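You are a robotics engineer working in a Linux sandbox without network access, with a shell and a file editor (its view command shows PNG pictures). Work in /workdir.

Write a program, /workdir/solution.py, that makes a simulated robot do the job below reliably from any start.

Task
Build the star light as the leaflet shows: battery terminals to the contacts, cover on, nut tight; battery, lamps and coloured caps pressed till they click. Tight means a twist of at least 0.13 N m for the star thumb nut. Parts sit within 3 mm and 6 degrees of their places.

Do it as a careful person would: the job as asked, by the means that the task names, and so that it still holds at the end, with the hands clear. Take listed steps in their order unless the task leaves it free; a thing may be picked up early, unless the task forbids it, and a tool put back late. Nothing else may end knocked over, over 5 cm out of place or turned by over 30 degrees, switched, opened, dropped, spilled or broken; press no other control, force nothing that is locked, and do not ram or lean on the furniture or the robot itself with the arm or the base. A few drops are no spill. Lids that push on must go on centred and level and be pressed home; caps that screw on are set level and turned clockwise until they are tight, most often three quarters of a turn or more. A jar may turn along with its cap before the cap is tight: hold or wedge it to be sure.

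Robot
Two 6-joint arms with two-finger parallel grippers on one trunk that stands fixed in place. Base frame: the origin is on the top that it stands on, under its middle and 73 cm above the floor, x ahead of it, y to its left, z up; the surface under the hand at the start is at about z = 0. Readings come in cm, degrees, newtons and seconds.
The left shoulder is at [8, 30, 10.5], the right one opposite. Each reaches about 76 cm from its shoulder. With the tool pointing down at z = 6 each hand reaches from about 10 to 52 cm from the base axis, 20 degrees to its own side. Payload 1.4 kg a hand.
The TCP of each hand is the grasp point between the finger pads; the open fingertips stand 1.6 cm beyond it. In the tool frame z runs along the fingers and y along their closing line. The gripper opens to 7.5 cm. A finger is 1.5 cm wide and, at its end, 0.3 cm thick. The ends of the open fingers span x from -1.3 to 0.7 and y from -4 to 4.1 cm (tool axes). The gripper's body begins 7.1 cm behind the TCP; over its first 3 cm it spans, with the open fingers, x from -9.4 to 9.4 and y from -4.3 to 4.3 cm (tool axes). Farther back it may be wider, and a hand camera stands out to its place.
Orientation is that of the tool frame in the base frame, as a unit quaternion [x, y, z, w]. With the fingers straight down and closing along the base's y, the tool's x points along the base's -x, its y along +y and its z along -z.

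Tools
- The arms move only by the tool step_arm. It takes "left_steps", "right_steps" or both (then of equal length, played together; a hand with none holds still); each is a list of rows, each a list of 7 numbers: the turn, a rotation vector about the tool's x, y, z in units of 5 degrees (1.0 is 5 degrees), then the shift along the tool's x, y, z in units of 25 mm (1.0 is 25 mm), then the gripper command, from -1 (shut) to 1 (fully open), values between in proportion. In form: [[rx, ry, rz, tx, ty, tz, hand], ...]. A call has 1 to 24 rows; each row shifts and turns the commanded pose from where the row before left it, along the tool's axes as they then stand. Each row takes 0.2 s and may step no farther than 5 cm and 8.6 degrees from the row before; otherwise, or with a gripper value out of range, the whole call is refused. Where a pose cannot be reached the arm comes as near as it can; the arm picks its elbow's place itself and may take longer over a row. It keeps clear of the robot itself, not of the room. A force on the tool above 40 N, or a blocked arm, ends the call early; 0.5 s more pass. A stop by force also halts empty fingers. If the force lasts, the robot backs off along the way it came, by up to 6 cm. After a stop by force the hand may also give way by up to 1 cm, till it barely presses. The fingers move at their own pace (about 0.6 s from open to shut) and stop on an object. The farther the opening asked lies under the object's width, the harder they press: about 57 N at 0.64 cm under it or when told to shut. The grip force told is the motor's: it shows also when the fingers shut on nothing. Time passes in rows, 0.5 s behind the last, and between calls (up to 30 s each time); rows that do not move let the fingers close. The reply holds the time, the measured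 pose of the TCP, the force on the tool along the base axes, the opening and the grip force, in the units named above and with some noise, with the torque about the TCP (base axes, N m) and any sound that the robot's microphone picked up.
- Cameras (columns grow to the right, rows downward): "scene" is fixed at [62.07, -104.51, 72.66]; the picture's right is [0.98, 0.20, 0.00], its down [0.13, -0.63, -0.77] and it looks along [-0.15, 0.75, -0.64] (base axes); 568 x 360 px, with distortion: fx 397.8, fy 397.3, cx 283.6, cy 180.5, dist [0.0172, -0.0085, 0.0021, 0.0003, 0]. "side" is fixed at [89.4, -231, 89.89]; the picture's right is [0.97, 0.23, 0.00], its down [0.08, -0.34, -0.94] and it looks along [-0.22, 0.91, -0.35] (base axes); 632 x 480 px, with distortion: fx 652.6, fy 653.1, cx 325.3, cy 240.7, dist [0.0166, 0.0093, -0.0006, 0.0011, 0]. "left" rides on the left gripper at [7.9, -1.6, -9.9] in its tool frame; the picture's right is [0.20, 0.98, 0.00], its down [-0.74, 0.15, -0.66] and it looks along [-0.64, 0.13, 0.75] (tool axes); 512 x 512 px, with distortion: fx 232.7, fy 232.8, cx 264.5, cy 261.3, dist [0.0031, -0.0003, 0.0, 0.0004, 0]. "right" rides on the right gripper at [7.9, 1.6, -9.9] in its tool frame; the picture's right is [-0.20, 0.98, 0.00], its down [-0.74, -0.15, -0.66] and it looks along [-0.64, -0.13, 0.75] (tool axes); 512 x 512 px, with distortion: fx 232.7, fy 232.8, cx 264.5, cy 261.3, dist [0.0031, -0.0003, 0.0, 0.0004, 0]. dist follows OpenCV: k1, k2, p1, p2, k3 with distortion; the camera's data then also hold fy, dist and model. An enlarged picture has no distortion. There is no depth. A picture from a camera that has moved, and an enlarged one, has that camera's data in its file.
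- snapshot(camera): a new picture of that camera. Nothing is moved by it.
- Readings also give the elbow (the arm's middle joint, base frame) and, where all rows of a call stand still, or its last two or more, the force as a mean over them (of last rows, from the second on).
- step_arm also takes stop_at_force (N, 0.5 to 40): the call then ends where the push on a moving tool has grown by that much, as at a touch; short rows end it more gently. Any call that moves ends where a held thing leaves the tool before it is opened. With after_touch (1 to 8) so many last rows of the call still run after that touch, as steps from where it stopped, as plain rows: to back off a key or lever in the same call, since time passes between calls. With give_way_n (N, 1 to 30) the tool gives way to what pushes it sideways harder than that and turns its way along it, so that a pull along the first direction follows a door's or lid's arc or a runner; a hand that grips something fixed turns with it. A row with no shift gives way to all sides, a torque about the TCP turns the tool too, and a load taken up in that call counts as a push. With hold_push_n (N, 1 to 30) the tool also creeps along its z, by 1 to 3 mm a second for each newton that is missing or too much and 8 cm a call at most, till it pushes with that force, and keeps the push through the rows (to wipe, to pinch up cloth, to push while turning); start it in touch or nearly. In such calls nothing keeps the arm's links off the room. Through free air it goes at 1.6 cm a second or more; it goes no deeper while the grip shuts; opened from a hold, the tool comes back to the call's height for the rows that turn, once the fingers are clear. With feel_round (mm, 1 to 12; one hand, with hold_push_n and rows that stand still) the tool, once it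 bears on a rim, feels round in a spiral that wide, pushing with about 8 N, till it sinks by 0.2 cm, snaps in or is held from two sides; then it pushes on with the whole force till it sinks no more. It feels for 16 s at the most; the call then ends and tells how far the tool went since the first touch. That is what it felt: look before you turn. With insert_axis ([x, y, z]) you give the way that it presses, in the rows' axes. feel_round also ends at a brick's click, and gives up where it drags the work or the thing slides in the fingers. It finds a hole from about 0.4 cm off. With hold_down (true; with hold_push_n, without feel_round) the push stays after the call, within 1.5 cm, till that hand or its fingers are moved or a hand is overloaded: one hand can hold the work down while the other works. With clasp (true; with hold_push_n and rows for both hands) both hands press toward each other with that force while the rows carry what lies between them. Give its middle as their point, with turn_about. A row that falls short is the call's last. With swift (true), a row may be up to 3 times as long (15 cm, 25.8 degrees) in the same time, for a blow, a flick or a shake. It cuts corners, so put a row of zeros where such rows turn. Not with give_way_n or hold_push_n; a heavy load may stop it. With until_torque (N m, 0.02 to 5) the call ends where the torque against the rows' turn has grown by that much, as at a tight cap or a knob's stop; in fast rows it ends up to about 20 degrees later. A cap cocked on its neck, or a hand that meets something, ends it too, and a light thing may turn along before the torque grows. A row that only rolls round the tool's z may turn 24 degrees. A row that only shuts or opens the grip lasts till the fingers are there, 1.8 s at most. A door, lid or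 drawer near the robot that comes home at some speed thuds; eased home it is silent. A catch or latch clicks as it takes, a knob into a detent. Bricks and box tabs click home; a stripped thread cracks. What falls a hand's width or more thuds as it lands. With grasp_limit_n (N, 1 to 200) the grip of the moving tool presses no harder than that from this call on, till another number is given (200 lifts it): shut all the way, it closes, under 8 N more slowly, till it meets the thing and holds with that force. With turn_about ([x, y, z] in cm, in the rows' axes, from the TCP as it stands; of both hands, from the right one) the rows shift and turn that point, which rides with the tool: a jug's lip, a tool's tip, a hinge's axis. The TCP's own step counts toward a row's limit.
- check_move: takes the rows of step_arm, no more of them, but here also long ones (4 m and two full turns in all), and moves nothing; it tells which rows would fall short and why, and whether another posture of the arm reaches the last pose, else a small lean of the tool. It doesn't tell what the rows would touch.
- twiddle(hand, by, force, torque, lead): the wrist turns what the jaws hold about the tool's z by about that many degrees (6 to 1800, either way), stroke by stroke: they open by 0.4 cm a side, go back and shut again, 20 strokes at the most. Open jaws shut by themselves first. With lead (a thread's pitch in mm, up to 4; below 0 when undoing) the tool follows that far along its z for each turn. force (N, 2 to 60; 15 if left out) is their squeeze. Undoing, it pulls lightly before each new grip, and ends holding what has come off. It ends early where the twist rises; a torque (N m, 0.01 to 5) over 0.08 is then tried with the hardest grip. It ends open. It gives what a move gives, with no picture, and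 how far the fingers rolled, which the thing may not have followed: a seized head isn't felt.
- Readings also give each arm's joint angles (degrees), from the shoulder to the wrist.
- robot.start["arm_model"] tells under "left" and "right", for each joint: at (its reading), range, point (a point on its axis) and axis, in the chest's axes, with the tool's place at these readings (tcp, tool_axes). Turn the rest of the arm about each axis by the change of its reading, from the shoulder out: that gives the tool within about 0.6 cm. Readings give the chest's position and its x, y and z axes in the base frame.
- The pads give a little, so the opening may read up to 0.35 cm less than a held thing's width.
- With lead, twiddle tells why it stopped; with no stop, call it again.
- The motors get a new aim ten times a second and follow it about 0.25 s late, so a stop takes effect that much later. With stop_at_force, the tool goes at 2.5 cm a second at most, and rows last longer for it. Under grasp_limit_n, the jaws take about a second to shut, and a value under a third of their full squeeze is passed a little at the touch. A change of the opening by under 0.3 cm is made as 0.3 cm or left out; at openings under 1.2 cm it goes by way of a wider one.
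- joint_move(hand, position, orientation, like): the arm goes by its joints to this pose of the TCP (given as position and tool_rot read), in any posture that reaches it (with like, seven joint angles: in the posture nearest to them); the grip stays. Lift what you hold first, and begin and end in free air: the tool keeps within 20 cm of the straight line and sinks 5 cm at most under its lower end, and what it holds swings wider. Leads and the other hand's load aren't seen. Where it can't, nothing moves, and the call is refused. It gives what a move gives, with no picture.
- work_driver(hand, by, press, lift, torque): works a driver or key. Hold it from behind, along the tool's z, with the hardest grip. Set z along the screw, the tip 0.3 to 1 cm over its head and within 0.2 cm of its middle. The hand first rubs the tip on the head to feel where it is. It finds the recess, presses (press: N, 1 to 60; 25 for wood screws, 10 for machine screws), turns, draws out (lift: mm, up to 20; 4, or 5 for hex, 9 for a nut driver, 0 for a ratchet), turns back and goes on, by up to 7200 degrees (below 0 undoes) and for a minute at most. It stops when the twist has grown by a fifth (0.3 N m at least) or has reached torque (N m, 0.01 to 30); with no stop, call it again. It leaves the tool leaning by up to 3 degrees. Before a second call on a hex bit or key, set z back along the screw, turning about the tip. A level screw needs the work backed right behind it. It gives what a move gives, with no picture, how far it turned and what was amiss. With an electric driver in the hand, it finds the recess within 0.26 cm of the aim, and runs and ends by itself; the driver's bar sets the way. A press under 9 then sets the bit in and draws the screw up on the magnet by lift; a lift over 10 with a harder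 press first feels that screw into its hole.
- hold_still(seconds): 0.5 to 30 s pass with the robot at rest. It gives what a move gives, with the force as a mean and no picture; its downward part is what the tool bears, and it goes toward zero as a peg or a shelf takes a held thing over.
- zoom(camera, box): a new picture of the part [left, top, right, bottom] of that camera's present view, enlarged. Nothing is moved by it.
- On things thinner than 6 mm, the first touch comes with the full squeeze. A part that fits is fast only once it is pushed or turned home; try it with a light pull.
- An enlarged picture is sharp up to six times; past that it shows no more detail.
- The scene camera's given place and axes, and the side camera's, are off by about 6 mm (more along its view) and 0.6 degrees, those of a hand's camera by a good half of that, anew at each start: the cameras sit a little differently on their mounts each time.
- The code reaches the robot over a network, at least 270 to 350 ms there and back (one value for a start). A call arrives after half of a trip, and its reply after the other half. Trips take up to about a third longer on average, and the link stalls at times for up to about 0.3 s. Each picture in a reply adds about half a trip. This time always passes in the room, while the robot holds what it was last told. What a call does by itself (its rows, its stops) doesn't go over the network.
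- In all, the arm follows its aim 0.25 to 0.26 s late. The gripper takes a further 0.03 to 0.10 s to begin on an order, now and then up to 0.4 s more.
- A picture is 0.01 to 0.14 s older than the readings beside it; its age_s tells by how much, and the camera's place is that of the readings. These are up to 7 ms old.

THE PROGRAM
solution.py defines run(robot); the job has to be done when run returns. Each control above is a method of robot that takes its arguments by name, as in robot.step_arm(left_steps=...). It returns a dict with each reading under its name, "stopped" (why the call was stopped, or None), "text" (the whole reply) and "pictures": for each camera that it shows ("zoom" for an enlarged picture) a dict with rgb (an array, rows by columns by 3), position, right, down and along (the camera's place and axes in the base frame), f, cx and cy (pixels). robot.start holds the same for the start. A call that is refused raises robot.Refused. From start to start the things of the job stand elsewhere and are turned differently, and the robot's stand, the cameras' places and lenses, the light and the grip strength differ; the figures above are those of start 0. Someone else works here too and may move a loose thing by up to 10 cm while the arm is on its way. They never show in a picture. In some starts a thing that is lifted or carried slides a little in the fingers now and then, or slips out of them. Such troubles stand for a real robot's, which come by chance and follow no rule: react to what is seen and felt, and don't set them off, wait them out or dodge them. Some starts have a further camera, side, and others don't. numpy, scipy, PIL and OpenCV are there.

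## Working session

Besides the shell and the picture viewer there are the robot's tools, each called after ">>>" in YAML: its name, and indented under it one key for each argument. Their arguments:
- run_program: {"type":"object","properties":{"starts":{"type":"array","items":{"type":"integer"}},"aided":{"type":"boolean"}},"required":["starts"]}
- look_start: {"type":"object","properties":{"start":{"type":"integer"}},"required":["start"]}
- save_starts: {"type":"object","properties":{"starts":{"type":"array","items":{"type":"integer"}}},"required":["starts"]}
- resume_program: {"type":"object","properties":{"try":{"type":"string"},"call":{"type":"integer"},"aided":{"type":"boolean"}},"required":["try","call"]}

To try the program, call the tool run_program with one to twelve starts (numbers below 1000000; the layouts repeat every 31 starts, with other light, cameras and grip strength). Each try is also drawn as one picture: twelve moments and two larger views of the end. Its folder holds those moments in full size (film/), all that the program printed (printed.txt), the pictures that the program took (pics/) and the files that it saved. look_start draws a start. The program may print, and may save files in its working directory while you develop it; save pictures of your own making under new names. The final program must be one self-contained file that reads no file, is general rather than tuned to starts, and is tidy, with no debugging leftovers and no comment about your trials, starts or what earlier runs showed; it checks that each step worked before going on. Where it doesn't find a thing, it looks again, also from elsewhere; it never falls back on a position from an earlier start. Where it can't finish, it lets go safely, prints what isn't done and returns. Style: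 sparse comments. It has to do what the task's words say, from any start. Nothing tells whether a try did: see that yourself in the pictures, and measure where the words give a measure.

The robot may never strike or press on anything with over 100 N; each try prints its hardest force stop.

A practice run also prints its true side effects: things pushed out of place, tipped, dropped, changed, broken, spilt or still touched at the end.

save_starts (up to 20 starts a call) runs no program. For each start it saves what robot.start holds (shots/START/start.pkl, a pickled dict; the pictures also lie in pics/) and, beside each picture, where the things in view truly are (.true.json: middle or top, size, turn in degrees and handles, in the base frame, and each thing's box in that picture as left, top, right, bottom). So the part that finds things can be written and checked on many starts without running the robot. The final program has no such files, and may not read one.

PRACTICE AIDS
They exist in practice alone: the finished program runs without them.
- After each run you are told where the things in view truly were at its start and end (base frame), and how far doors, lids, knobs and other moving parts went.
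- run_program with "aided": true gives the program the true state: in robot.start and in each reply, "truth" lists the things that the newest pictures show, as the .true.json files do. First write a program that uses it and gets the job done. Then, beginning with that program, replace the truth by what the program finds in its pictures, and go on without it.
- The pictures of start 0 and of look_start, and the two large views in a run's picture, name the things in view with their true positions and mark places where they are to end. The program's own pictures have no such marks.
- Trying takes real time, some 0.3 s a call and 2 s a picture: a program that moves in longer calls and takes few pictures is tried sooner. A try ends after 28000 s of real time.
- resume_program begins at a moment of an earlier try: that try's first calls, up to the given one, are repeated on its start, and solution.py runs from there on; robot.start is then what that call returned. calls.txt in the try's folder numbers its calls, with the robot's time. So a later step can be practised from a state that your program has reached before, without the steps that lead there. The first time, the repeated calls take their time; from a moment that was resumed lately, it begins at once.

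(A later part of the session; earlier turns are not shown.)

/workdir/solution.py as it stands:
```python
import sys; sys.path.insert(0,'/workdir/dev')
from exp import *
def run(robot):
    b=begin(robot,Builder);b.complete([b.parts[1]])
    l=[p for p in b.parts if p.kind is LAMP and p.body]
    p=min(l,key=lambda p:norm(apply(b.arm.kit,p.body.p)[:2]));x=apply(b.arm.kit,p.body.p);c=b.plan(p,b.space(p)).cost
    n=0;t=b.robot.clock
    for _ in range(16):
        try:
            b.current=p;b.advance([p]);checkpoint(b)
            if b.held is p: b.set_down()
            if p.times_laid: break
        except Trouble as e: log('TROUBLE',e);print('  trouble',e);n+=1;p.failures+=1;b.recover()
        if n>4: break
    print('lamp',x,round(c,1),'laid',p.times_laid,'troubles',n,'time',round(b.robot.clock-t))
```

>>> run_program:
  starts: [113,144,206,268,361,392,423,485]

```text
start 113: the program ran to its end; ended at 248 s after 94 calls; force stops 0; side effects: none; picture: runs/053_start113/film.png
truly, at the start (base frame, cm): star battery cover middle [21.1, -2.7, 2.1], turned -69.0 degrees; block battery middle [21.3, 9.9, 1.5], turned -57.0 degrees; star thumb nut middle [19.9, -12.8, 1.6], turned -132.0 degrees; push-in lamp middle [14.4, -10.2, 1.7], turned -61.0 degrees; red lamp cap middle [64.4, -28.8, 2.8], turned 166.0 degrees; push-in lamp middle [26.6, 10.4, 1.7], turned -55.0 degrees; green lamp cap middle [75.0, -45.9, 1.9], turned 48.0 degrees; push-in lamp middle [29.9, -4.4, 1.7], turned 28.0 degrees; yellow lamp cap middle [72.9, -32.6, 2.8], turned -81.0 degrees; push-in lamp middle [6.4, 0.1, 0.8], turned 156.0 degrees; blue lamp cap middle [56.5, -43.3, 2.8], turned -61.0 degrees; push-in lamp middle [17.6, -7.4, 1.7], turned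 -22.0 degrees; pink lamp cap middle [48.5, -42.3, 2.8], turned 161.0 degrees; kraft party bag middle [43.9, 21.3, 6.4]; star light case middle [43.6, -17.2, 3.3], turned -45.0 degrees; star light kit board middle [43.3, -17.5, 1.1], turned -45.0 degrees
truly, at the end (base frame, cm): star battery cover middle [42.5, -18.4, 3.7], turned -45.0 degrees; block battery middle [21.3, 9.9, 1.5], turned -57.0 degrees; star thumb nut middle [19.9, -12.8, 1.6], turned -132.0 degrees; push-in lamp middle [14.4, -10.2, 1.7], turned -61.0 degrees; red lamp cap middle [64.4, -28.8, 2.8], turned 166.0 degrees; push-in lamp middle [26.6, 10.4, 1.7], turned -55.0 degrees; green lamp cap middle [75.0, -45.9, 1.9], turned 48.0 degrees; push-in lamp middle [29.9, -4.4, 1.7], turned 28.0 degrees; yellow lamp cap middle [72.9, -32.6, 2.8], turned -81.0 degrees; push-in lamp middle [25.9, -8.2, 1.7], turned 72.0 degrees; blue lamp cap middle [56.5, -43.3, 2.8], turned -60.0 degrees; push-in lamp middle [17.6, -7.4, 1.7], turned -22.0 degrees; pink lamp cap middle [48.5, -42.3, 2.8], turned 161.0 degrees; star light case middle [43.6, -17.2, 3.3], turned -45.0 degrees; star light kit board middle [43.3, -17.5, 1.1], turned -45.0 degrees; favour box middle [10.5, 58.1, 3.3], turned 50.0 degrees
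lamp [ 5.81 -0.2   1.24] 26.9 laid 1 troubles 0 time 60

start 144: the program ran to its end; ended at 240 s after 96 calls; force stops 0; side effects: none; picture: runs/053_start144/film.png
truly, at the start (base frame, cm): star battery cover middle [21.1, -2.7, 2.1], turned -69.0 degrees; block battery middle [21.3, 9.9, 1.5], turned -57.0 degrees; star thumb nut middle [19.9, -12.8, 1.6], turned -132.0 degrees; push-in lamp middle [14.4, -10.2, 1.7], turned -61.0 degrees; red lamp cap middle [64.4, -28.8, 2.8], turned 166.0 degrees; push-in lamp middle [26.6, 10.4, 1.7], turned -55.0 degrees; green lamp cap middle [75.0, -45.9, 1.9], turned 48.0 degrees; push-in lamp middle [29.9, -4.4, 1.7], turned 28.0 degrees; yellow lamp cap middle [72.9, -32.6, 2.8], turned -81.0 degrees; push-in lamp middle [6.4, 0.1, 0.8], turned 156.0 degrees; blue lamp cap middle [56.5, -43.3, 2.8], turned -61.0 degrees; push-in lamp middle [17.6, -7.4, 1.7], turned -22.0 degrees; pink lamp cap middle [48.5, -42.3, 2.8], turned 161.0 degrees; kraft party bag middle [43.9, 21.3, 6.4]; star light case middle [43.6, -17.2, 3.3], turned -45.0 degrees; star light kit board middle [43.3, -17.5, 1.1], turned -45.0 degrees
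truly, at the end (base frame, cm): star battery cover middle [42.4, -18.4, 3.7], turned -45.0 degrees; block battery middle [21.3, 9.9, 1.5], turned -57.0 degrees; star thumb nut middle [19.9, -12.8, 1.6], turned -132.0 degrees; push-in lamp middle [14.4, -10.2, 1.7], turned -61.0 degrees; red lamp cap middle [64.4, -28.8, 2.8], turned 166.0 degrees; push-in lamp middle [26.6, 10.4, 1.7], turned -55.0 degrees; green lamp cap middle [75.0, -45.9, 1.9], turned 48.0 degrees; push-in lamp middle [29.9, -4.4, 1.7], turned 28.0 degrees; yellow lamp cap middle [72.9, -32.6, 2.8], turned -81.0 degrees; push-in lamp middle [25.6, -9.4, 1.7], turned -119.0 degrees; blue lamp cap middle [56.5, -43.3, 2.8], turned -60.0 degrees; push-in lamp middle [17.6, -7.4, 1.7], turned -22.0 degrees; pink lamp cap middle [48.5, -42.3, 2.8], turned 161.0 degrees; star light case middle [43.6, -17.2, 3.3], turned -45.0 degrees; star light kit board middle [43.3, -17.5, 1.1], turned -45.0 degrees; favour box middle [10.5, 58.1, 3.3], turned 50.0 degrees
truly, parts that move: car drawer slides from 0 (shut) to 375 (open) mm: 0 at the start, 0 to 0 on the way, 0 at the end
lamp [ 5.87 -0.19  1.38] 25.2 laid 1 troubles 0 time 62

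start 206: the program ran to its end; ended at 232 s after 90 calls; force stops 0; side effects: none; picture: runs/053_start206/film.png
truly, at the start (base frame, cm): star battery cover middle [21.1, -2.7, 2.1], turned -69.0 degrees; block battery middle [21.3, 9.9, 1.5], turned -57.0 degrees; star thumb nut middle [19.9, -12.8, 1.6], turned -132.0 degrees; push-in lamp middle [14.4, -10.2, 1.7], turned -61.0 degrees; red lamp cap middle [64.4, -28.8, 2.8], turned 166.0 degrees; push-in lamp middle [26.6, 10.4, 1.7], turned -55.0 degrees; green lamp cap middle [75.0, -45.9, 1.9], turned 48.0 degrees; push-in lamp middle [29.9, -4.4, 1.7], turned 28.0 degrees; yellow lamp cap middle [72.9, -32.6, 2.8], turned -81.0 degrees; push-in lamp middle [6.4, 0.1, 0.8], turned 156.0 degrees; blue lamp cap middle [56.5, -43.3, 2.8], turned -61.0 degrees; push-in lamp middle [17.6, -7.4, 1.7], turned -22.0 degrees; pink lamp cap middle [48.5, -42.3, 2.8], turned 161.0 degrees; kraft party bag middle [43.9, 21.3, 6.4]; star light case middle [43.6, -17.2, 3.3], turned -45.0 degrees; star light kit board middle [43.3, -17.5, 1.1], turned -45.0 degrees
truly, at the end (base frame, cm): star battery cover middle [42.5, -18.4, 3.7], turned -45.0 degrees; block battery middle [21.3, 9.9, 1.5], turned -57.0 degrees; star thumb nut middle [19.9, -12.8, 1.6], turned -132.0 degrees; push-in lamp middle [14.4, -10.2, 1.7], turned -61.0 degrees; red lamp cap middle [64.4, -28.8, 2.8], turned 166.0 degrees; push-in lamp middle [26.6, 10.4, 1.7], turned -55.0 degrees; green lamp cap middle [75.0, -45.9, 1.9], turned 48.0 degrees; push-in lamp middle [29.9, -4.4, 1.7], turned 28.0 degrees; yellow lamp cap middle [72.9, -32.6, 2.8], turned -81.0 degrees; push-in lamp middle [26.0, -9.2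, 1.7], turned -100.0 degrees; blue lamp cap middle [56.5, -43.3, 2.8], turned -61.0 degrees; push-in lamp middle [17.6, -7.4, 1.7], turned -22.0 degrees; pink lamp cap middle [48.5, -42.3, 2.8], turned 161.0 degrees; star light case middle [43.6, -17.2, 3.3], turned -45.0 degrees; star light kit board middle [43.3, -17.5, 1.1], turned -45.0 degrees; favour box middle [10.5, 58.1, 3.3], turned 50.0 degrees
truly, parts that move: car drawer slides from 0 (shut) to 375 (open) mm: 0 at the start, 0 to 0 on the way, 0 at the end
lamp [ 5.85 -0.21  1.41] 29.1 laid 1 troubles 0 time 61

start 268: the program ran to its end; ended at 235 s after 93 calls; force stops 0; side effects: none; picture: runs/053_start268/film.png
truly, at the start (base frame, cm): star battery cover middle [21.1, -2.7, 2.1], turned -69.0 degrees; block battery middle [21.3, 9.9, 1.5], turned -57.0 degrees; star thumb nut middle [19.9, -12.8, 1.6], turned -132.0 degrees; push-in lamp middle [14.4, -10.2, 1.7], turned -61.0 degrees; red lamp cap middle [64.4, -28.8, 2.8], turned 166.0 degrees; push-in lamp middle [26.6, 10.4, 1.7], turned -55.0 degrees; green lamp cap middle [75.0, -45.9, 1.9], turned 48.0 degrees; push-in lamp middle [29.9, -4.4, 1.7], turned 28.0 degrees; yellow lamp cap middle [72.9, -32.6, 2.8], turned -81.0 degrees; push-in lamp middle [6.4, 0.1, 0.8], turned 156.0 degrees; blue lamp cap middle [56.5, -43.3, 2.8], turned -61.0 degrees; push-in lamp middle [17.6, -7.4, 1.7], turned -22.0 degrees; pink lamp cap middle [48.5, -42.3, 2.8], turned 161.0 degrees; kraft party bag middle [43.3, 20.9, 5.9]; star light case middle [43.6, -17.2, 3.3], turned -45.0 degrees; star light kit board middle [43.3, -17.5, 1.1], turned -45.0 degrees
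truly, at the end (base frame, cm): star battery cover middle [42.4, -18.3, 3.7], turned -44.0 degrees; block battery middle [21.3, 9.9, 1.5], turned -57.0 degrees; star thumb nut middle [19.9, -12.8, 1.6], turned -132.0 degrees; push-in lamp middle [14.4, -10.2, 1.7], turned -61.0 degrees; red lamp cap middle [64.4, -28.8, 2.8], turned 166.0 degrees; push-in lamp middle [26.6, 10.4, 1.7], turned -55.0 degrees; green lamp cap middle [75.0, -45.9, 1.9], turned 48.0 degrees; push-in lamp middle [29.9, -4.4, 1.7], turned 28.0 degrees; yellow lamp cap middle [72.9, -32.6, 2.8], turned -81.0 degrees; push-in lamp middle [25.4, -9.2, 1.7], turned -155.0 degrees; blue lamp cap middle [56.5, -43.3, 2.8], turned -61.0 degrees; push-in lamp middle [17.6, -7.4, 1.7], turned -22.0 degrees; pink lamp cap middle [48.5, -42.3, 2.8], turned 161.0 degrees; star light case middle [43.6, -17.2, 3.3], turned -45.0 degrees; star light kit board middle [43.3, -17.5, 1.1], turned -45.0 degrees; favour box middle [10.5, 58.1, 3.3], turned 50.0 degrees
lamp [5.78 0.01 1.34] 28.7 laid 1 troubles 0 time 59

start 361: the program ran to its end; ended at 224 s after 89 calls; force stops 0; side effects: none; picture: runs/053_start361/film.png
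truly, at the start (base frame, cm): star battery cover middle [21.1, -2.7, 2.1], turned -69.0 degrees; block battery middle [21.3, 9.9, 1.5], turned -57.0 degrees; star thumb nut middle [19.9, -12.8, 1.6], turned -132.0 degrees; push-in lamp middle [14.4, -10.2, 1.7], turned -61.0 degrees; red lamp cap middle [64.4, -28.8, 2.8], turned 166.0 degrees; push-in lamp middle [26.6, 10.4, 1.7], turned -55.0 degrees; green lamp cap middle [75.0, -45.9, 1.9], turned 48.0 degrees; push-in lamp middle [29.9, -4.4, 1.7], turned 28.0 degrees; yellow lamp cap middle [72.9, -32.6, 2.8], turned -81.0 degrees; push-in lamp middle [6.4, 0.1, 0.8], turned 156.0 degrees; blue lamp cap middle [56.5, -43.3, 2.8], turned -61.0 degrees; push-in lamp middle [17.6, -7.4, 1.7], turned -22.0 degrees; pink lamp cap middle [48.5, -42.3, 2.8], turned 161.0 degrees; kraft party bag middle [44.5, 21.2, 5.9]; star light case middle [43.6, -17.2, 3.3], turned -45.0 degrees; star light kit board middle [43.3, -17.5, 1.1], turned -45.0 degrees
truly, at the end (base frame, cm): star battery cover middle [42.4, -18.3, 3.7], turned -44.0 degrees; block battery middle [21.3, 9.9, 1.5], turned -57.0 degrees; star thumb nut middle [19.9, -12.8, 1.6], turned -132.0 degrees; push-in lamp middle [14.4, -10.2, 1.7], turned -61.0 degrees; red lamp cap middle [64.4, -28.8, 2.8], turned 166.0 degrees; push-in lamp middle [26.6, 10.4, 1.7], turned -55.0 degrees; green lamp cap middle [75.0, -45.9, 1.9], turned 48.0 degrees; push-in lamp middle [29.9, -4.4, 1.7], turned 28.0 degrees; yellow lamp cap middle [72.9, -32.6, 2.8], turned -81.0 degrees; push-in lamp middle [25.7, -9.3, 1.7], turned -137.0 degrees; blue lamp cap middle [56.5, -43.3, 2.8], turned -60.0 degrees; push-in lamp middle [17.6, -7.4, 1.7], turned -22.0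 degrees; pink lamp cap middle [48.5, -42.3, 2.8], turned 161.0 degrees; star light kit board middle [43.3, -17.5, 1.1], turned -45.0 degrees; star light case middle [43.6, -17.2, 3.3], turned -45.0 degrees; favour box middle [10.5, 58.1, 3.3], turned 50.0 degrees
lamp [ 5.88 -0.06  1.42] 28.5 laid 1 troubles 0 time 60

start 392: the program ran to its end; ended at 291 s after 119 calls; force stops 0; side effects: none; picture: runs/053_start392/film.png
truly, at the start (base frame, cm): star battery cover middle [21.1, -2.7, 2.1], turned -69.0 degrees; block battery middle [21.3, 9.9, 1.5], turned -57.0 degrees; star thumb nut middle [19.9, -12.8, 1.6], turned -132.0 degrees; push-in lamp middle [14.4, -10.2, 1.7], turned -61.0 degrees; red lamp cap middle [64.4, -28.8, 2.8], turned 166.0 degrees; push-in lamp middle [26.6, 10.4, 1.7], turned -55.0 degrees; green lamp cap middle [75.0, -45.9, 1.9], turned 48.0 degrees; push-in lamp middle [29.9, -4.4, 1.7], turned 28.0 degrees; yellow lamp cap middle [72.9, -32.6, 2.8], turned -81.0 degrees; push-in lamp middle [6.4, 0.1, 0.8], turned 156.0 degrees; blue lamp cap middle [56.5, -43.3, 2.8], turned -61.0 degrees; push-in lamp middle [17.6, -7.4, 1.7], turned -22.0 degrees; pink lamp cap middle [48.5, -42.3, 2.8], turned 161.0 degrees; kraft party bag middle [43.9, 21.3, 6.4]; star light case middle [43.6, -17.2, 3.3], turned -45.0 degrees; star light kit board middle [43.3, -17.5, 1.1], turned -45.0 degrees
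truly, at the end (base frame, cm): star battery cover middle [42.5, -18.2, 3.7], turned -44.0 degrees; block battery middle [21.3, 9.9, 1.5], turned -57.0 degrees; star thumb nut middle [19.9, -12.8, 1.6], turned -132.0 degrees; push-in lamp middle [14.4, -10.2, 1.7], turned -61.0 degrees; red lamp cap middle [64.4, -28.8, 2.8], turned 166.0 degrees; push-in lamp middle [26.6, 10.4, 1.7], turned -55.0 degrees; green lamp cap middle [75.0, -45.9, 1.9], turned 48.0 degrees; push-in lamp middle [29.9, -4.4, 1.7], turned 28.0 degrees; yellow lamp cap middle [72.9, -32.6, 2.8], turned -81.0 degrees; push-in lamp middle [25.4, -8.4, 1.7], turned -93.0 degrees; blue lamp cap middle [56.5, -43.3, 2.8], turned -61.0 degrees; push-in lamp middle [17.6, -7.4, 1.7], turned -22.0 degrees; pink lamp cap middle [48.5, -42.3, 2.8], turned 161.0 degrees; star light case middle [43.6, -17.2, 3.3], turned -45.0 degrees; star light kit board middle [43.3, -17.5, 1.1], turned -45.0 degrees; favour box middle [10.5, 58.1, 3.3], turned 50.0 degrees
  trouble stopped on the way: stopped in row 19 (right hand): the held thing left the tool; the commanded pose is now the measured one
lamp [ 5.88 -0.05  1.24] 27.0 laid 1 troubles 1 time 100

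start 423: the program ran to its end; ended at 337 s after 118 calls; force stops 0; side effects: none; picture: runs/053_start423/film.png
truly, at the start (base frame, cm): star battery cover middle [21.1, -2.7, 2.1], turned -69.0 degrees; block battery middle [21.3, 9.9, 1.5], turned -57.0 degrees; star thumb nut middle [19.9, -12.8, 1.6], turned -132.0 degrees; push-in lamp middle [14.4, -10.2, 1.7], turned -61.0 degrees; red lamp cap middle [64.4, -28.8, 2.8], turned 166.0 degrees; push-in lamp middle [26.6, 10.4, 1.7], turned -55.0 degrees; green lamp cap middle [75.0, -45.9, 1.9], turned 48.0 degrees; push-in lamp middle [29.9, -4.4, 1.7], turned 28.0 degrees; yellow lamp cap middle [72.9, -32.6, 2.8], turned -81.0 degrees; push-in lamp middle [6.4, 0.1, 0.8], turned 156.0 degrees; blue lamp cap middle [56.5, -43.3, 2.8], turned -61.0 degrees; push-in lamp middle [17.6, -7.4, 1.7], turned -22.0 degrees; pink lamp cap middle [48.5, -42.3, 2.8], turned 161.0 degrees; kraft party bag middle [43.9, 21.3, 6.4]; star light case middle [43.6, -17.2, 3.3], turned -45.0 degrees; star light kit board middle [43.3, -17.5, 1.1], turned -45.0 degrees
truly, at the end (base frame, cm): star battery cover middle [42.4, -18.3, 3.7], turned -45.0 degrees; block battery middle [21.3, 9.9, 1.5], turned -57.0 degrees; star thumb nut middle [19.9, -12.8, 1.6], turned -132.0 degrees; push-in lamp middle [14.4, -10.2, 1.7], turned -61.0 degrees; red lamp cap middle [64.4, -28.8, 2.8], turned 166.0 degrees; push-in lamp middle [26.6, 10.4, 1.7], turned -55.0 degrees; green lamp cap middle [75.0, -45.9, 1.9], turned 48.0 degrees; push-in lamp middle [29.9, -4.4, 1.7], turned 28.0 degrees; yellow lamp cap middle [72.9, -32.6, 2.8], turned -81.0 degrees; push-in lamp middle [15.0, -4.6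, 1.7], turned -129.0 degrees; blue lamp cap middle [56.5, -43.3, 2.8], turned -61.0 degrees; push-in lamp middle [23.8, -7.5, 1.7], turned -105.0 degrees; pink lamp cap middle [48.5, -42.3, 2.8], turned 161.0 degrees; favour box middle [10.5, 58.1, 3.3], turned 50.0 degrees; star light case middle [43.6, -17.2, 3.3], turned -45.0 degrees; star light kit board middle [43.3, -17.5, 1.1], turned -45.0 degrees
truly, parts that move: car drawer slides from 0 (shut) to 375 (open) mm: 0 at the start, 0 to 0 on the way, 0 at the end
  trouble the lamp was not gripped
  trouble no grip on the lamp
lamp [ 5.87 -0.04  0.96] 30.2 laid 1 troubles 2 time 155

start 485: the program ran to its end; ended at 237 s after 97 calls; force stops 0; side effects: none; picture: runs/053_start485/film.png
truly, at the start (base frame, cm): star battery cover middle [21.1, -2.7, 2.1], turned -69.0 degrees; block battery middle [21.3, 9.9, 1.5], turned -57.0 degrees; star thumb nut middle [19.9, -12.8, 1.6], turned -132.0 degrees; push-in lamp middle [14.4, -10.2, 1.7], turned -61.0 degrees; red lamp cap middle [64.4, -28.8, 2.8], turned 166.0 degrees; push-in lamp middle [26.6, 10.4, 1.7], turned -55.0 degrees; green lamp cap middle [75.0, -45.9, 1.9], turned 48.0 degrees; push-in lamp middle [29.9, -4.4, 1.7], turned 28.0 degrees; yellow lamp cap middle [72.9, -32.6, 2.8], turned -81.0 degrees; push-in lamp middle [6.4, 0.1, 0.8], turned 156.0 degrees; blue lamp cap middle [56.5, -43.3, 2.8], turned -61.0 degrees; push-in lamp middle [17.6, -7.4, 1.7], turned -22.0 degrees; pink lamp cap middle [48.5, -42.3, 2.8], turned 161.0 degrees; kraft party bag middle [44.5, 21.2, 5.9]; star light case middle [43.6, -17.2, 3.3], turned -45.0 degrees; star light kit board middle [43.3, -17.5, 1.1],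 turned -45.0 degrees
truly, at the end (base frame, cm): star battery cover middle [42.4, -18.4, 3.7], turned -44.0 degrees; block battery middle [21.3, 9.9, 1.5], turned -57.0 degrees; star thumb nut middle [19.9, -12.8, 1.6], turned -132.0 degrees; push-in lamp middle [14.4, -10.2, 1.7], turned -61.0 degrees; red lamp cap middle [64.4, -28.8, 2.8], turned 166.0 degrees; push-in lamp middle [26.6, 10.4, 1.7], turned -55.0 degrees; green lamp cap middle [75.0, -45.9, 1.9], turned 48.0 degrees; push-in lamp middle [29.9, -4.4, 1.7], turned 28.0 degrees; yellow lamp cap middle [72.9, -32.6, 2.8], turned -81.0 degrees; push-in lamp middle [25.9, -8.1, 1.7], turned 78.0 degrees; blue lamp cap middle [56.5, -43.3, 2.8], turned -60.0 degrees; push-in lamp middle [17.6, -7.4, 1.7], turned -22.0 degrees; pink lamp cap middle [48.5, -42.3, 2.8], turned 161.0 degrees; star light case middle [43.6, -17.2, 3.3], turned -45.0 degrees; star light kit board middle [43.3, -17.5, 1.1], turned -45.0 degrees; favour box middle [10.5, 58.1, 3.3], turned 50.0 degrees
lamp [ 5.62 -0.14  1.43] 28.7 laid 1 troubles 0 time 63
```

```bash
cd /workdir && ls && cat build.py && wc -l src/*.py && ls runs | tail -15
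```

```text
L
__pycache__
build.py
dev
keep
m.png
mont.py
pics
runs
shots
solution.py
src
start0
tab.py
view
import glob,sys,re
src="\n\n".join(open(f).read().rstrip()+"\n" for f in sorted(glob.glob('/workdir/src/*.py')))
open('/workdir/dev/core.py','w').write(src.replace('DEG = np.pi / 180','from lib2 import log, dump, checkpoint\nDEG = np.pi / 180'))
clean="".join(l for l in src.splitlines(True) if '#DBG' not in l)
open('/workdir/dev/clean.py','w').write(clean)
if 'sol' in sys.argv: open('/workdir/solution.py','w').write(clean)
   145 src/a_geometry.py
   143 src/b_models.py
   296 src/c_vision.py
    87 src/d_space.py
   241 src/e_arm.py
   245 src/f_parts.py
   134 src/g_bench.py
    61 src/h_plan.py
   102 src/i_find.py
   277 src/j_handle.py
   268 src/k_fit.py
   128 src/l_job.py
  2127 total
052_start268
052_start299
052_start330
052_start361
052_start392
052_start423
052_start454
053_start113
053_start144
053_start206
053_start268
053_start361
053_start392
053_start423
053_start485
```

```bash
cd /workdir && cat src/l_job.py
```

```text
# ---------------------------------------------------------------- the job

class Builder(Fitter):
    """Works through the leaflet's steps."""

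    def too_far(self, part, grip):
        return norm((apply(self.arm.kit, part.body.p) - self.arm.base)[:2]) > 66 and grip.cost + 3 * part.failures > 21

    def moved_first(self, part, grip):
        """Draws or shoves a part along the table if even the best grip on it is poor; tells whether it did."""
        far, hemmed_in = self.too_far(part, grip), grip.cost + 4 * len(part.bad_grips) > 45
        if (far or hemmed_in) and part.times_moved < 4 + part.failures:
            part.times_moved += 1
            if far and self.draw_nearer(part) or self.shove(part):
                return True
        if not np.isfinite(grip.cost):
            part.body = None
            raise Trouble(f"no grip on the {part.kind.name}")
        return False

    def easiest(self, parts):
        """The part to take up next and the grip on it; it may be one that lies in the way of these."""
        grips = [self.plan(part, self.space(part)) for part in parts]
        k = np.argmin([grip.cost + 3 * part.failures for part, grip in zip(parts, grips)])
        part = self.current = parts[k]
        log('CHOOSE', part.kind.name, np.array([grip.cost for grip in grips]))  #DBG
        if np.isfinite(grips[k].cost) or self.too_far(part, grips[k]):
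            return part, grips[k]
        alone = self.plan(part, Space(self.ground, [other.body for other in self.parts if other.fitted]))
        for other in self.loose() if np.isfinite(alone.cost) else []:
            rooms = Space(0 * self.ground, [other.body]).hand_rooms(alone.T, alone.width, 1.0, 0.4)
            in_the_way = other is not part and min(rooms) < 0.1
            if in_the_way and np.isfinite((grip := self.plan(other, self.space(other))).cost):
                return other, grip
        return part, grips[k]

    def advance(self, todo):
        """Does the next thing that one of these parts needs."""
        if self.held:
            if self.held not in todo or not self.fit():
                self.set_down()
        elif lost := [part for part in self.missing() if not part.searched]:
            self.survey(lambda: all(part.body for part in lost), 5)
            for part in lost:
                part.searched = not part.body
        elif placed := [part for part in todo if part.place is not None]:
            self.current = placed[0]
            self.make_fast(placed[0])
        elif seen := [part for part in todo if part.body]:
            part, grip = self.easiest(seen)
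            if not self.moved_first(part, grip) and (not self.pick(part, grip) or part not in todo):
                self.set_down()
        else:
            self.survey(lambda: any(part.body for part in todo))
            if not any(part.body for part in todo):
                self.empty_spots.clear()
                raise Trouble(f"the {todo[0].kind.name} was not found")

    def recover(self):
        """Gets the hand free after a step went wrong."""
        arm, part = self.arm, self.held
        arm.send(np.zeros((4, 6)))
        if part and (arm.width < EMPTY or part.place is not None):
            if part.place is None:
                part.last_seen = apply(arm.T, PADS)
            self.held = None
        if not self.held and arm.opening == 0 and arm.width > EMPTY:
            arm.set_opening(min(arm.width + 1, FULL_OPEN))
        if (height := apply(arm.T, TIPS)[2]) < 9:
            self.lift(min(10 - height, 4.5))

    def complete(self, group):
        troubles = 0
        for _ in range(12 * len(group) + 12):
            todo = [part for part in group if not part.fitted]
            if not todo:
                return
            self.current = self.held or todo[0]
            try:
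                self.advance(todo)
                checkpoint(self, [p.kind.name for p in self.parts if p.fitted][-1:])  #DBG
            except (Trouble, ValueError) as trouble:
                log('TROUBLE', trouble); isinstance(trouble, Trouble) or print(__import__('traceback').format_exc())  #DBG
                print(f"Setback: {trouble}.")
                troubles += 1
                self.current.failures += 1
                self.recover()
                if troubles > 5 + 2 * len(group):
                    raise
        raise Trouble(f"the {self.current.kind.name} could not be brought to its place")

    def build(self):
        self.park_other_arm()
        self.calibrate()
        self.survey(lambda: not self.missing())
        checkpoint(self, 'surveyed')  #DBG
        self.assemble()

    def assemble(self):
        for kinds in ([BATTERY], [COVER], [NUT], [LAMP], CAPS.values()):
            self.complete([part for part in self.parts if part.kind in kinds])

    def withdraw(self):
        """Lays down what is still held and takes the hand clear of the work."""
        arm = self.arm
        for _ in range(3 if len(self.perches) else 0):
            try:
                if self.held:
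                    self.set_down()
                return self.travel(arm.tool(self.perches[effort(self.perches, arm.q).argmin()]))
            except Trouble:
                self.recover()
        if self.held:
            arm.go(shift(z=-arm.T[2, 3]) @ arm.T, stop_at_force=8)
            self.let_go(arm.width + 1)


def run(robot):
    builder = Builder(robot)
    robot.bench = builder  #DBG
    try:
        builder.build()
    except (Trouble, ValueError) as trouble:
        print(f"Stopped: {trouble}.")
    finally:
        builder.withdraw()
    left = [part.kind.name for part in builder.parts if not part.fitted]
    print(f"Not fitted: {', '.join(left)}." if left else "The star light is built.")
```

```bash
cd /workdir && cat src/j_handle.py
```

```text
# ---------------------------------------------------------- handling parts

SHORT, EMPTY, SHOVE = shift(z=0.3), 0.7, 5


class Handler(Finder):
    """Takes parts up, turns them over and sets them down."""

    def final_grips(self, kind):
        """The grips in which a part can be fitted."""
        down = kind.grips[:, 2, 2]
        return (kind.grip_costs < 1.9) & (down < (-0.999 if kind in (BATTERY, COVER, NUT) else -0.5))

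    def free_places(self, kind):
        return [place for place in kind.places if not any(part.place is place for part in self.parts)]

    def goal(self, place):
        """A pose just short of a place: the fingers have to be free that far."""
        return SHORT @ self.star.T @ place

    def grips_at(self, kind, P, space, wanted=True, dislike=None):
        return Choice(self.arm, space, kind.tools(P, kind.grips), kind.widths, wanted, dislike)

    def cost_to_fit(self, kind, space):
        return np.min([self.grips_at(kind, self.goal(place), space, self.final_grips(kind)).cost
                       for place in self.free_places(kind)], 0)

    def stages(self, part, space):
        """Free places to set a part down on, the roomiest first."""
        spots = np.array(STAGES, float)
        level = lookup(self.ground, spots)
        room = [sum(space.room(np.r_[spot, z][None], radius) > -0.2 for radius in (2.6, 3.6, 5, 7))
                for spot, z in zip(spots, level)]
        way = norm(spots - part.last_seen[:2])
        order = np.argsort(way / 20 + np.arange(len(spots)) / 10 + (level < 0.5) - room)
        return [spots[k] for k in order if room[k] >= 2]

    def onward(self, kind, P, space, direct):
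        """What it costs to fit a part that has been laid down at the pose P."""
        return min((self.grips_at(kind, P, space, np.isfinite(direct)).cost + kind.grip_costs + direct).min(), 15)

    def plan(self, part, space, chosen=None):
        """The best grip on a part; one that was chosen before is not given up lightly."""
        arm, kind, P = self.arm, part.kind, part.body.T

        def dislike(q):
            failed = sum(4 * (effort(q, bad) < 22) for bad in part.bad_grips)
            if chosen is None:
                return failed + effort(q, arm.q) / 100
            return failed + np.minimum(effort(q, arm.joints(chosen, True)) / 5, 4)

        here, direct = self.grips_at(kind, P, space, True, dislike), self.cost_to_fit(kind, space)
        bare, detour, regrip = Space(self.ground, []), np.full(len(direct), np.inf), np.inf
        for price, release, laid in kind.layings(STAGES[-1], self.ground, 90):
            price += 6 + 3 * part.times_laid
            if price > (here.cost + kind.grip_costs + np.minimum(direct, detour)).min():
                break
            price += self.onward(kind, laid, bare, direct)
            there = self.grips_at(kind, SHORT @ release, bare, np.isfinite(here.cost))
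            to_lay = np.where(from_above(kind.tools(release, kind.grips)).any(1), np.minimum(there.cost, 10) / 2, 30)
            detour, regrip = np.minimum(detour, price + to_lay), min(regrip, price)
        k, grip = here.best(kind.grip_costs + np.minimum(direct, detour))
        if grip.cost > regrip + 10 and not here.cost.min() < 6:
            odd = odd_grip(arm, space, kind, P, self.azimuth(P[:3, 3]), dislike)
            if odd.cost + regrip < grip.cost:
                return odd._replace(cost=odd.cost + regrip)
        return grip._replace(direct=direct[k] <= detour[k])

    def above(self, T, height):
        return self.arm.tool(self.arm.raised(T, height, self.arm.way_up(T))[-1])

    def lower(self, T, point, heights=(2.2, 1.1, 0.5), within=0.07):
        """Comes down on a pose in steps, each of which corrects what the soft joints left."""
        arm, up = self.arm, self.arm.way_up(T)
        for height in heights:
            if arm.aim(self.above(T, height), point, stop_at_force=15):
                return False
            log('  lower', height, arm.miss(T, point), untwist(inv(T) @ arm.T)[3:], arm.reading('ft_force'))  #DBG
        for _ in range(3):
            if norm(np.cross(arm.miss(T, point), up)) < within:
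                break
            arm.aim(self.above(T, heights[-1]), point, stop_at_force=15)
            log('  lower+', arm.miss(T, point), untwist(inv(T) @ arm.T)[3:])  #DBG
        return True

    def lift(self, height):
        T = self.arm.T
        return self.arm.follow(self.arm.raised(T, height, self.arm.way_up(T)), 2)

    def pick(self, part, grip):
        """Looks at a part again from just above it and takes it up; tells whether it can be fitted in that grip."""
        arm, kind, change = self.arm, part.kind, np.full(6, np.inf)
        try:
            for _ in range(5):
                arm.opening = min(grip.opening + 1.5, FULL_OPEN)
                if norm(change[:3]) > 1.5 or norm(change[3:]) > 15:
                    self.travel(self.above(grip.T, max(6.8 - grip.T[2, 3] - 1.6 * grip.T[2, 2], 4)))
                if norm(change[:3]) < 2 and norm(change[3:]) < 45:
                    break
                before, grip = grip, self.reconsider(part, grip)
                change = untwist(inv(before.T) @ grip.T)
                log('plan', kind.name, round(grip.cost, 1), 'open', round(grip.opening, 2), 'width', round(grip.width, 2), grip.direct, 'tool z', grip.T[:3, 2], 'y', grip.T[:3, 1], change)  #DBG
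            else:
                raise Trouble(f"no settled grip on the {kind.name}")
            self.grasp(part, grip, shift(z=self.sag), kind.squeeze, deep=kind is LAMP and not grip.direct)
        except Trouble:
            part.bad_grips.append(arm.joints(grip.T, True))
            raise
        part.body, part.bad_grips = None, []
        self.lift(4)
        return grip.direct

    def reconsider(self, part, grip):
        """The grip to take after a new look at the part and its neighbours."""
        last = part.body.p
        self.examine(self.arm.snapshot(), last)
        if not part.body or not self.confirm(part):
            raise Trouble(f"the {part.kind.name} has moved")
        if np.isfinite((new := self.plan(part, self.space(part), grip.T)).cost):
            return new
        if norm(part.body.p - last) > 0.5:
            raise Trouble(f"no grip on the {part.kind.name}")
        return grip._replace(T=shift(*(part.body.p - last)) @ grip.T)

    def grasp(self, part, grip, error, squeeze, deep=False):
        """Comes down round a part from just above it and closes the fingers; `error` is what the last look showed.

        For a deep grip the fingertips feel for the ground, close in, and feel for it again.
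        """
        arm, kind, T, P = self.arm, part.kind, error @ grip.T, error @ part.body.T
        arm.opening = grip.opening
        for _ in range(3 if self.lower(T, PADS) else 0):
            if arm.aim(T, PADS, stop_at_force=12) or arm.miss(T, PADS)[2] < 0.12:
                break
        log('  at grip', arm.miss(T, PADS), untwist(inv(T) @ arm.T)[3:], arm.reading('ft_force'))  #DBG
        if arm.miss(T, PADS)[2] > 0.4:
            raise Trouble(f"the fingers did not get down to the {kind.name}")
        if deep:
            arm.push(3)
            log('  deep', arm.miss(T, PADS), arm.reading('ft_force'))  #DBG
            if grip.opening > grip.width + 0.8:
                arm.set_opening(grip.width + 0.4)
                arm.push(3)
                log('  deep', arm.miss(T, PADS), arm.reading('ft_force'))  #DBG
            P = shift(z=on_fingers(arm.T, BLADE, grip.width)[:, 2].min() - 0.15 - apply(P, kind.skin)[:, 2].min()) @ P
        arm.set_opening(0, grasp_limit_n=squeeze)
        part.in_hand = kind.settled(inv(arm.T) @ P, arm.width)
        part.in_hand[1, 3] = (inv(T) @ P)[1, 3]
        log('  closed', arm.width, round(grip.width, 2), arm.reading('grasp_force'), arm.miss(T, PADS))  #DBG
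        if arm.width < EMPTY and part.place is None:
            self.empty_spots.append(part.body.p)
            part.body = None
        if not 1.0 < arm.width < grip.width + 0.5:
            raise Trouble(f"the {kind.name} was not gripped")
        self.held, part.tries = part, 0

    def draw_nearer(self, part):
        """Lays the side of a finger on a far-off part and pulls it nearer; tells whether there was a way to."""
        arm, azimuth = self.arm, self.azimuth(part.body.p)
        outwards, arm.opening = rot(Z, azimuth) @ X, 0
        R = wrist_turns(azimuth, (67, 70, 73, 76), (0, -10, 10), (90, -90))

        def touches():
            axis, points = part.body.T[:3, 2] * (1, 1, 0), part.body.points @ part.body.T[:3, :3].T
            away = unit(axis * (axis @ outwards)) if abs(axis @ outwards) > 0.6 else outwards
            top = points[points[:, 2] > points[:, 2].max() - 0.1]
            end = part.body.p + (top @ away).max() * away + (top[:, 2].max() + 0.8) * Z
            return np.vstack([pose(R, end + beyond * outwards - R @ TIPS) for beyond in (1.8, 1.2, 0.6, 0)]), away

        q = arm.joints(touches()[0])
        if not (free := self.clear(q, self.space(part), 0.6) & (arm.leeway(q) > 2)).any():
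            return False
        self.travel(shift(z=3) @ touches()[0][free.argmax()])
        if self.confirm(part):
            T, away = touches()
            T = shift(z=self.sag) @ T[free.argmax()]
            for height in (1.5, 0):
                arm.aim(shift(z=height) @ T, TIPS, stop_at_force=15)
                log('  over', arm.miss(T, TIPS), arm.reading('ft_force'), arm.q, free.argmax())  #DBG
            arm.push(3)
            log('  touch', arm.miss(T, TIPS), arm.reading('ft_force'), arm.q)  #DBG
            arm.push(3, 10, -4.8 * away)
            log('  drawn', arm.miss(T, TIPS), arm.reading('ft_force'), arm.q)  #DBG
            arm.go(shift(z=4) @ arm.T)
            part.body = None
        return True

    def best_shove(self, part):
        """Where the shut fingertips start behind a part, and which way they push it, to leave it easy to grip."""
        arm, space, points = self.arm, self.space(part), apply(part.body.T, part.kind.skin)
        R = wrist_turns(self.azimuth(part.body.p), range(-12, 49, 12), range(-40, 41, 10), range(-105, 106, 15))
        least, best, with_part = np.inf, None, self.space()
        for way in rot(Z, np.arange(0, 360, 15)) @ X:
            start = np.r_[points[(points @ way).argmin(), :2], points[:, 2].min() + 0.45] - way
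            T = pose(R, start - R @ TIPS)
            for step in range(SHOVE + 1):
                q = arm.joints(shift(*step * way) @ T)
                T = T[self.clear(q, space if step else with_part, 0.1) & (arm.leeway(q) > 4)]
            if len(T):
                flat = np.abs(T[:, :3, 1] @ way) - T[:, 2, 2] / 2
                there = self.grips_at(part.kind, shift(*(SHOVE - 1) * way) @ part.body.T, space)
                if (cost := min((there.cost + part.kind.grip_costs).min(), 30) - 10 * flat.max()) < least:
                    least, best = cost, (T[flat.argmax()], way)
        log('shove', part.kind.name, round(least, 1), best and (best[1], best[0][:3, 2], best[0][:3, 1]))  #DBG
        return best

    def shove(self, part):
        """Pushes a part out of a spot where the fingers can't get round it; tells whether there was a way to."""
        arm = self.arm
        arm.set_opening(0)
        if not (best := self.best_shove(part)):
            return False
        self.travel(self.above(best[0], 5))
        if self.confirm(part) and (best := self.best_shove(part)):
            T, way = shift(z=self.sag) @ best[0], best[1]
            self.travel(self.above(T, 4))
            part.body, part.bad_grips = None, []
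            if self.lower(T, TIPS, (2.2, 1, 0), 0.2):
                arm.go(shift(*SHOVE * way) @ T, 0.5, stop_at_force=12)
                log('  shoved', arm.miss(T, TIPS), arm.reading('ft_force'))  #DBG
            self.lift(5)
        return True

    def check_grip(self):
        if self.arm.width < EMPTY:
            raise Trouble(f"the {self.held.kind.name} slipped out")

    def look_in_hand(self):
        self.check_grip()
        part = self.held
        view = self.close_up(part.kind, apply(self.arm.T, part.in_hand[:3, 3]))
        tool = view.hand[0].T
        fit = between_fingers(part.kind, tool @ part.in_hand, view, self.scenery())
        dump(view, 'hand', [part.kind.shape.at(fit.T)], self.scenery(), start=tool @ part.in_hand, kind=part.kind.name)  #DBG
        if fit.support > 0.22:
            part.in_hand = inv(tool) @ fit.T

    def holding_at(self, P, space, dislike=None):
        """The best way to hold the held part at the pose P."""
        T = self.held.kind.tools(P, inv(self.held.in_hand)[None])
        return Choice(self.arm, space, T, np.array([self.arm.width]), True, dislike).best()[1]

    def set_down(self):
        """Lays the held part where the next grip on it is a good one."""
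        self.check_grip()
        arm, part, space = self.arm, self.held, self.space()
        kind, direct, least, best = part.kind, self.cost_to_fit(part.kind, space), np.inf, None
        for rank, spot in enumerate(self.stages(part, space)[:6]):
            as_held = [kind.lying(rot(Z, yaw) @ rot(X, 180) @ part.in_hand[:3, :3], spot, self.ground)
                       for yaw in range(0, 360, 40)]
            anyhow = ((45 + 10 * drop, shift(z=drop) @ P, P) for drop in (0, 0.6) for P in as_held)
            for price, release, P in itertools.chain(kind.layings(spot, self.ground, 20), anyhow):
                if price >= least:
                    break
                grip = self.holding_at(SHORT @ release, space)
                cost = price + rank / 2 + grip.cost
                if cost < least and (cost := cost + self.onward(kind, P, space, direct)) < least:
                    least, best = cost, (grip, P)
            if least < 7 + 3 * rank:
                break
        if not best:
            raise Trouble(f"no place to set the {kind.name} down")
        grip, P = best
        log('set down', kind.name, round(least, 1), P[:3, 3], P[2, :3], grip.T[:3, 2], (grip.T @ part.in_hand)[2, :3])  #DBG
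        T = inv(SHORT) @ grip.T
        self.travel(self.above(T, 2.5))
        self.lower(T, part.in_hand[:3, 3], (1.0,), 0.5)
        arm.aim(T, part.in_hand[:3, 3], stop_at_force=8)
        self.check_grip()
        part.put(P)
        part.times_laid += 1
        self.let_go(grip.opening)

    def let_go(self, opening):
        self.arm.set_opening(min(opening, FULL_OPEN))
        self.held = None
        self.lift(4.5)
```

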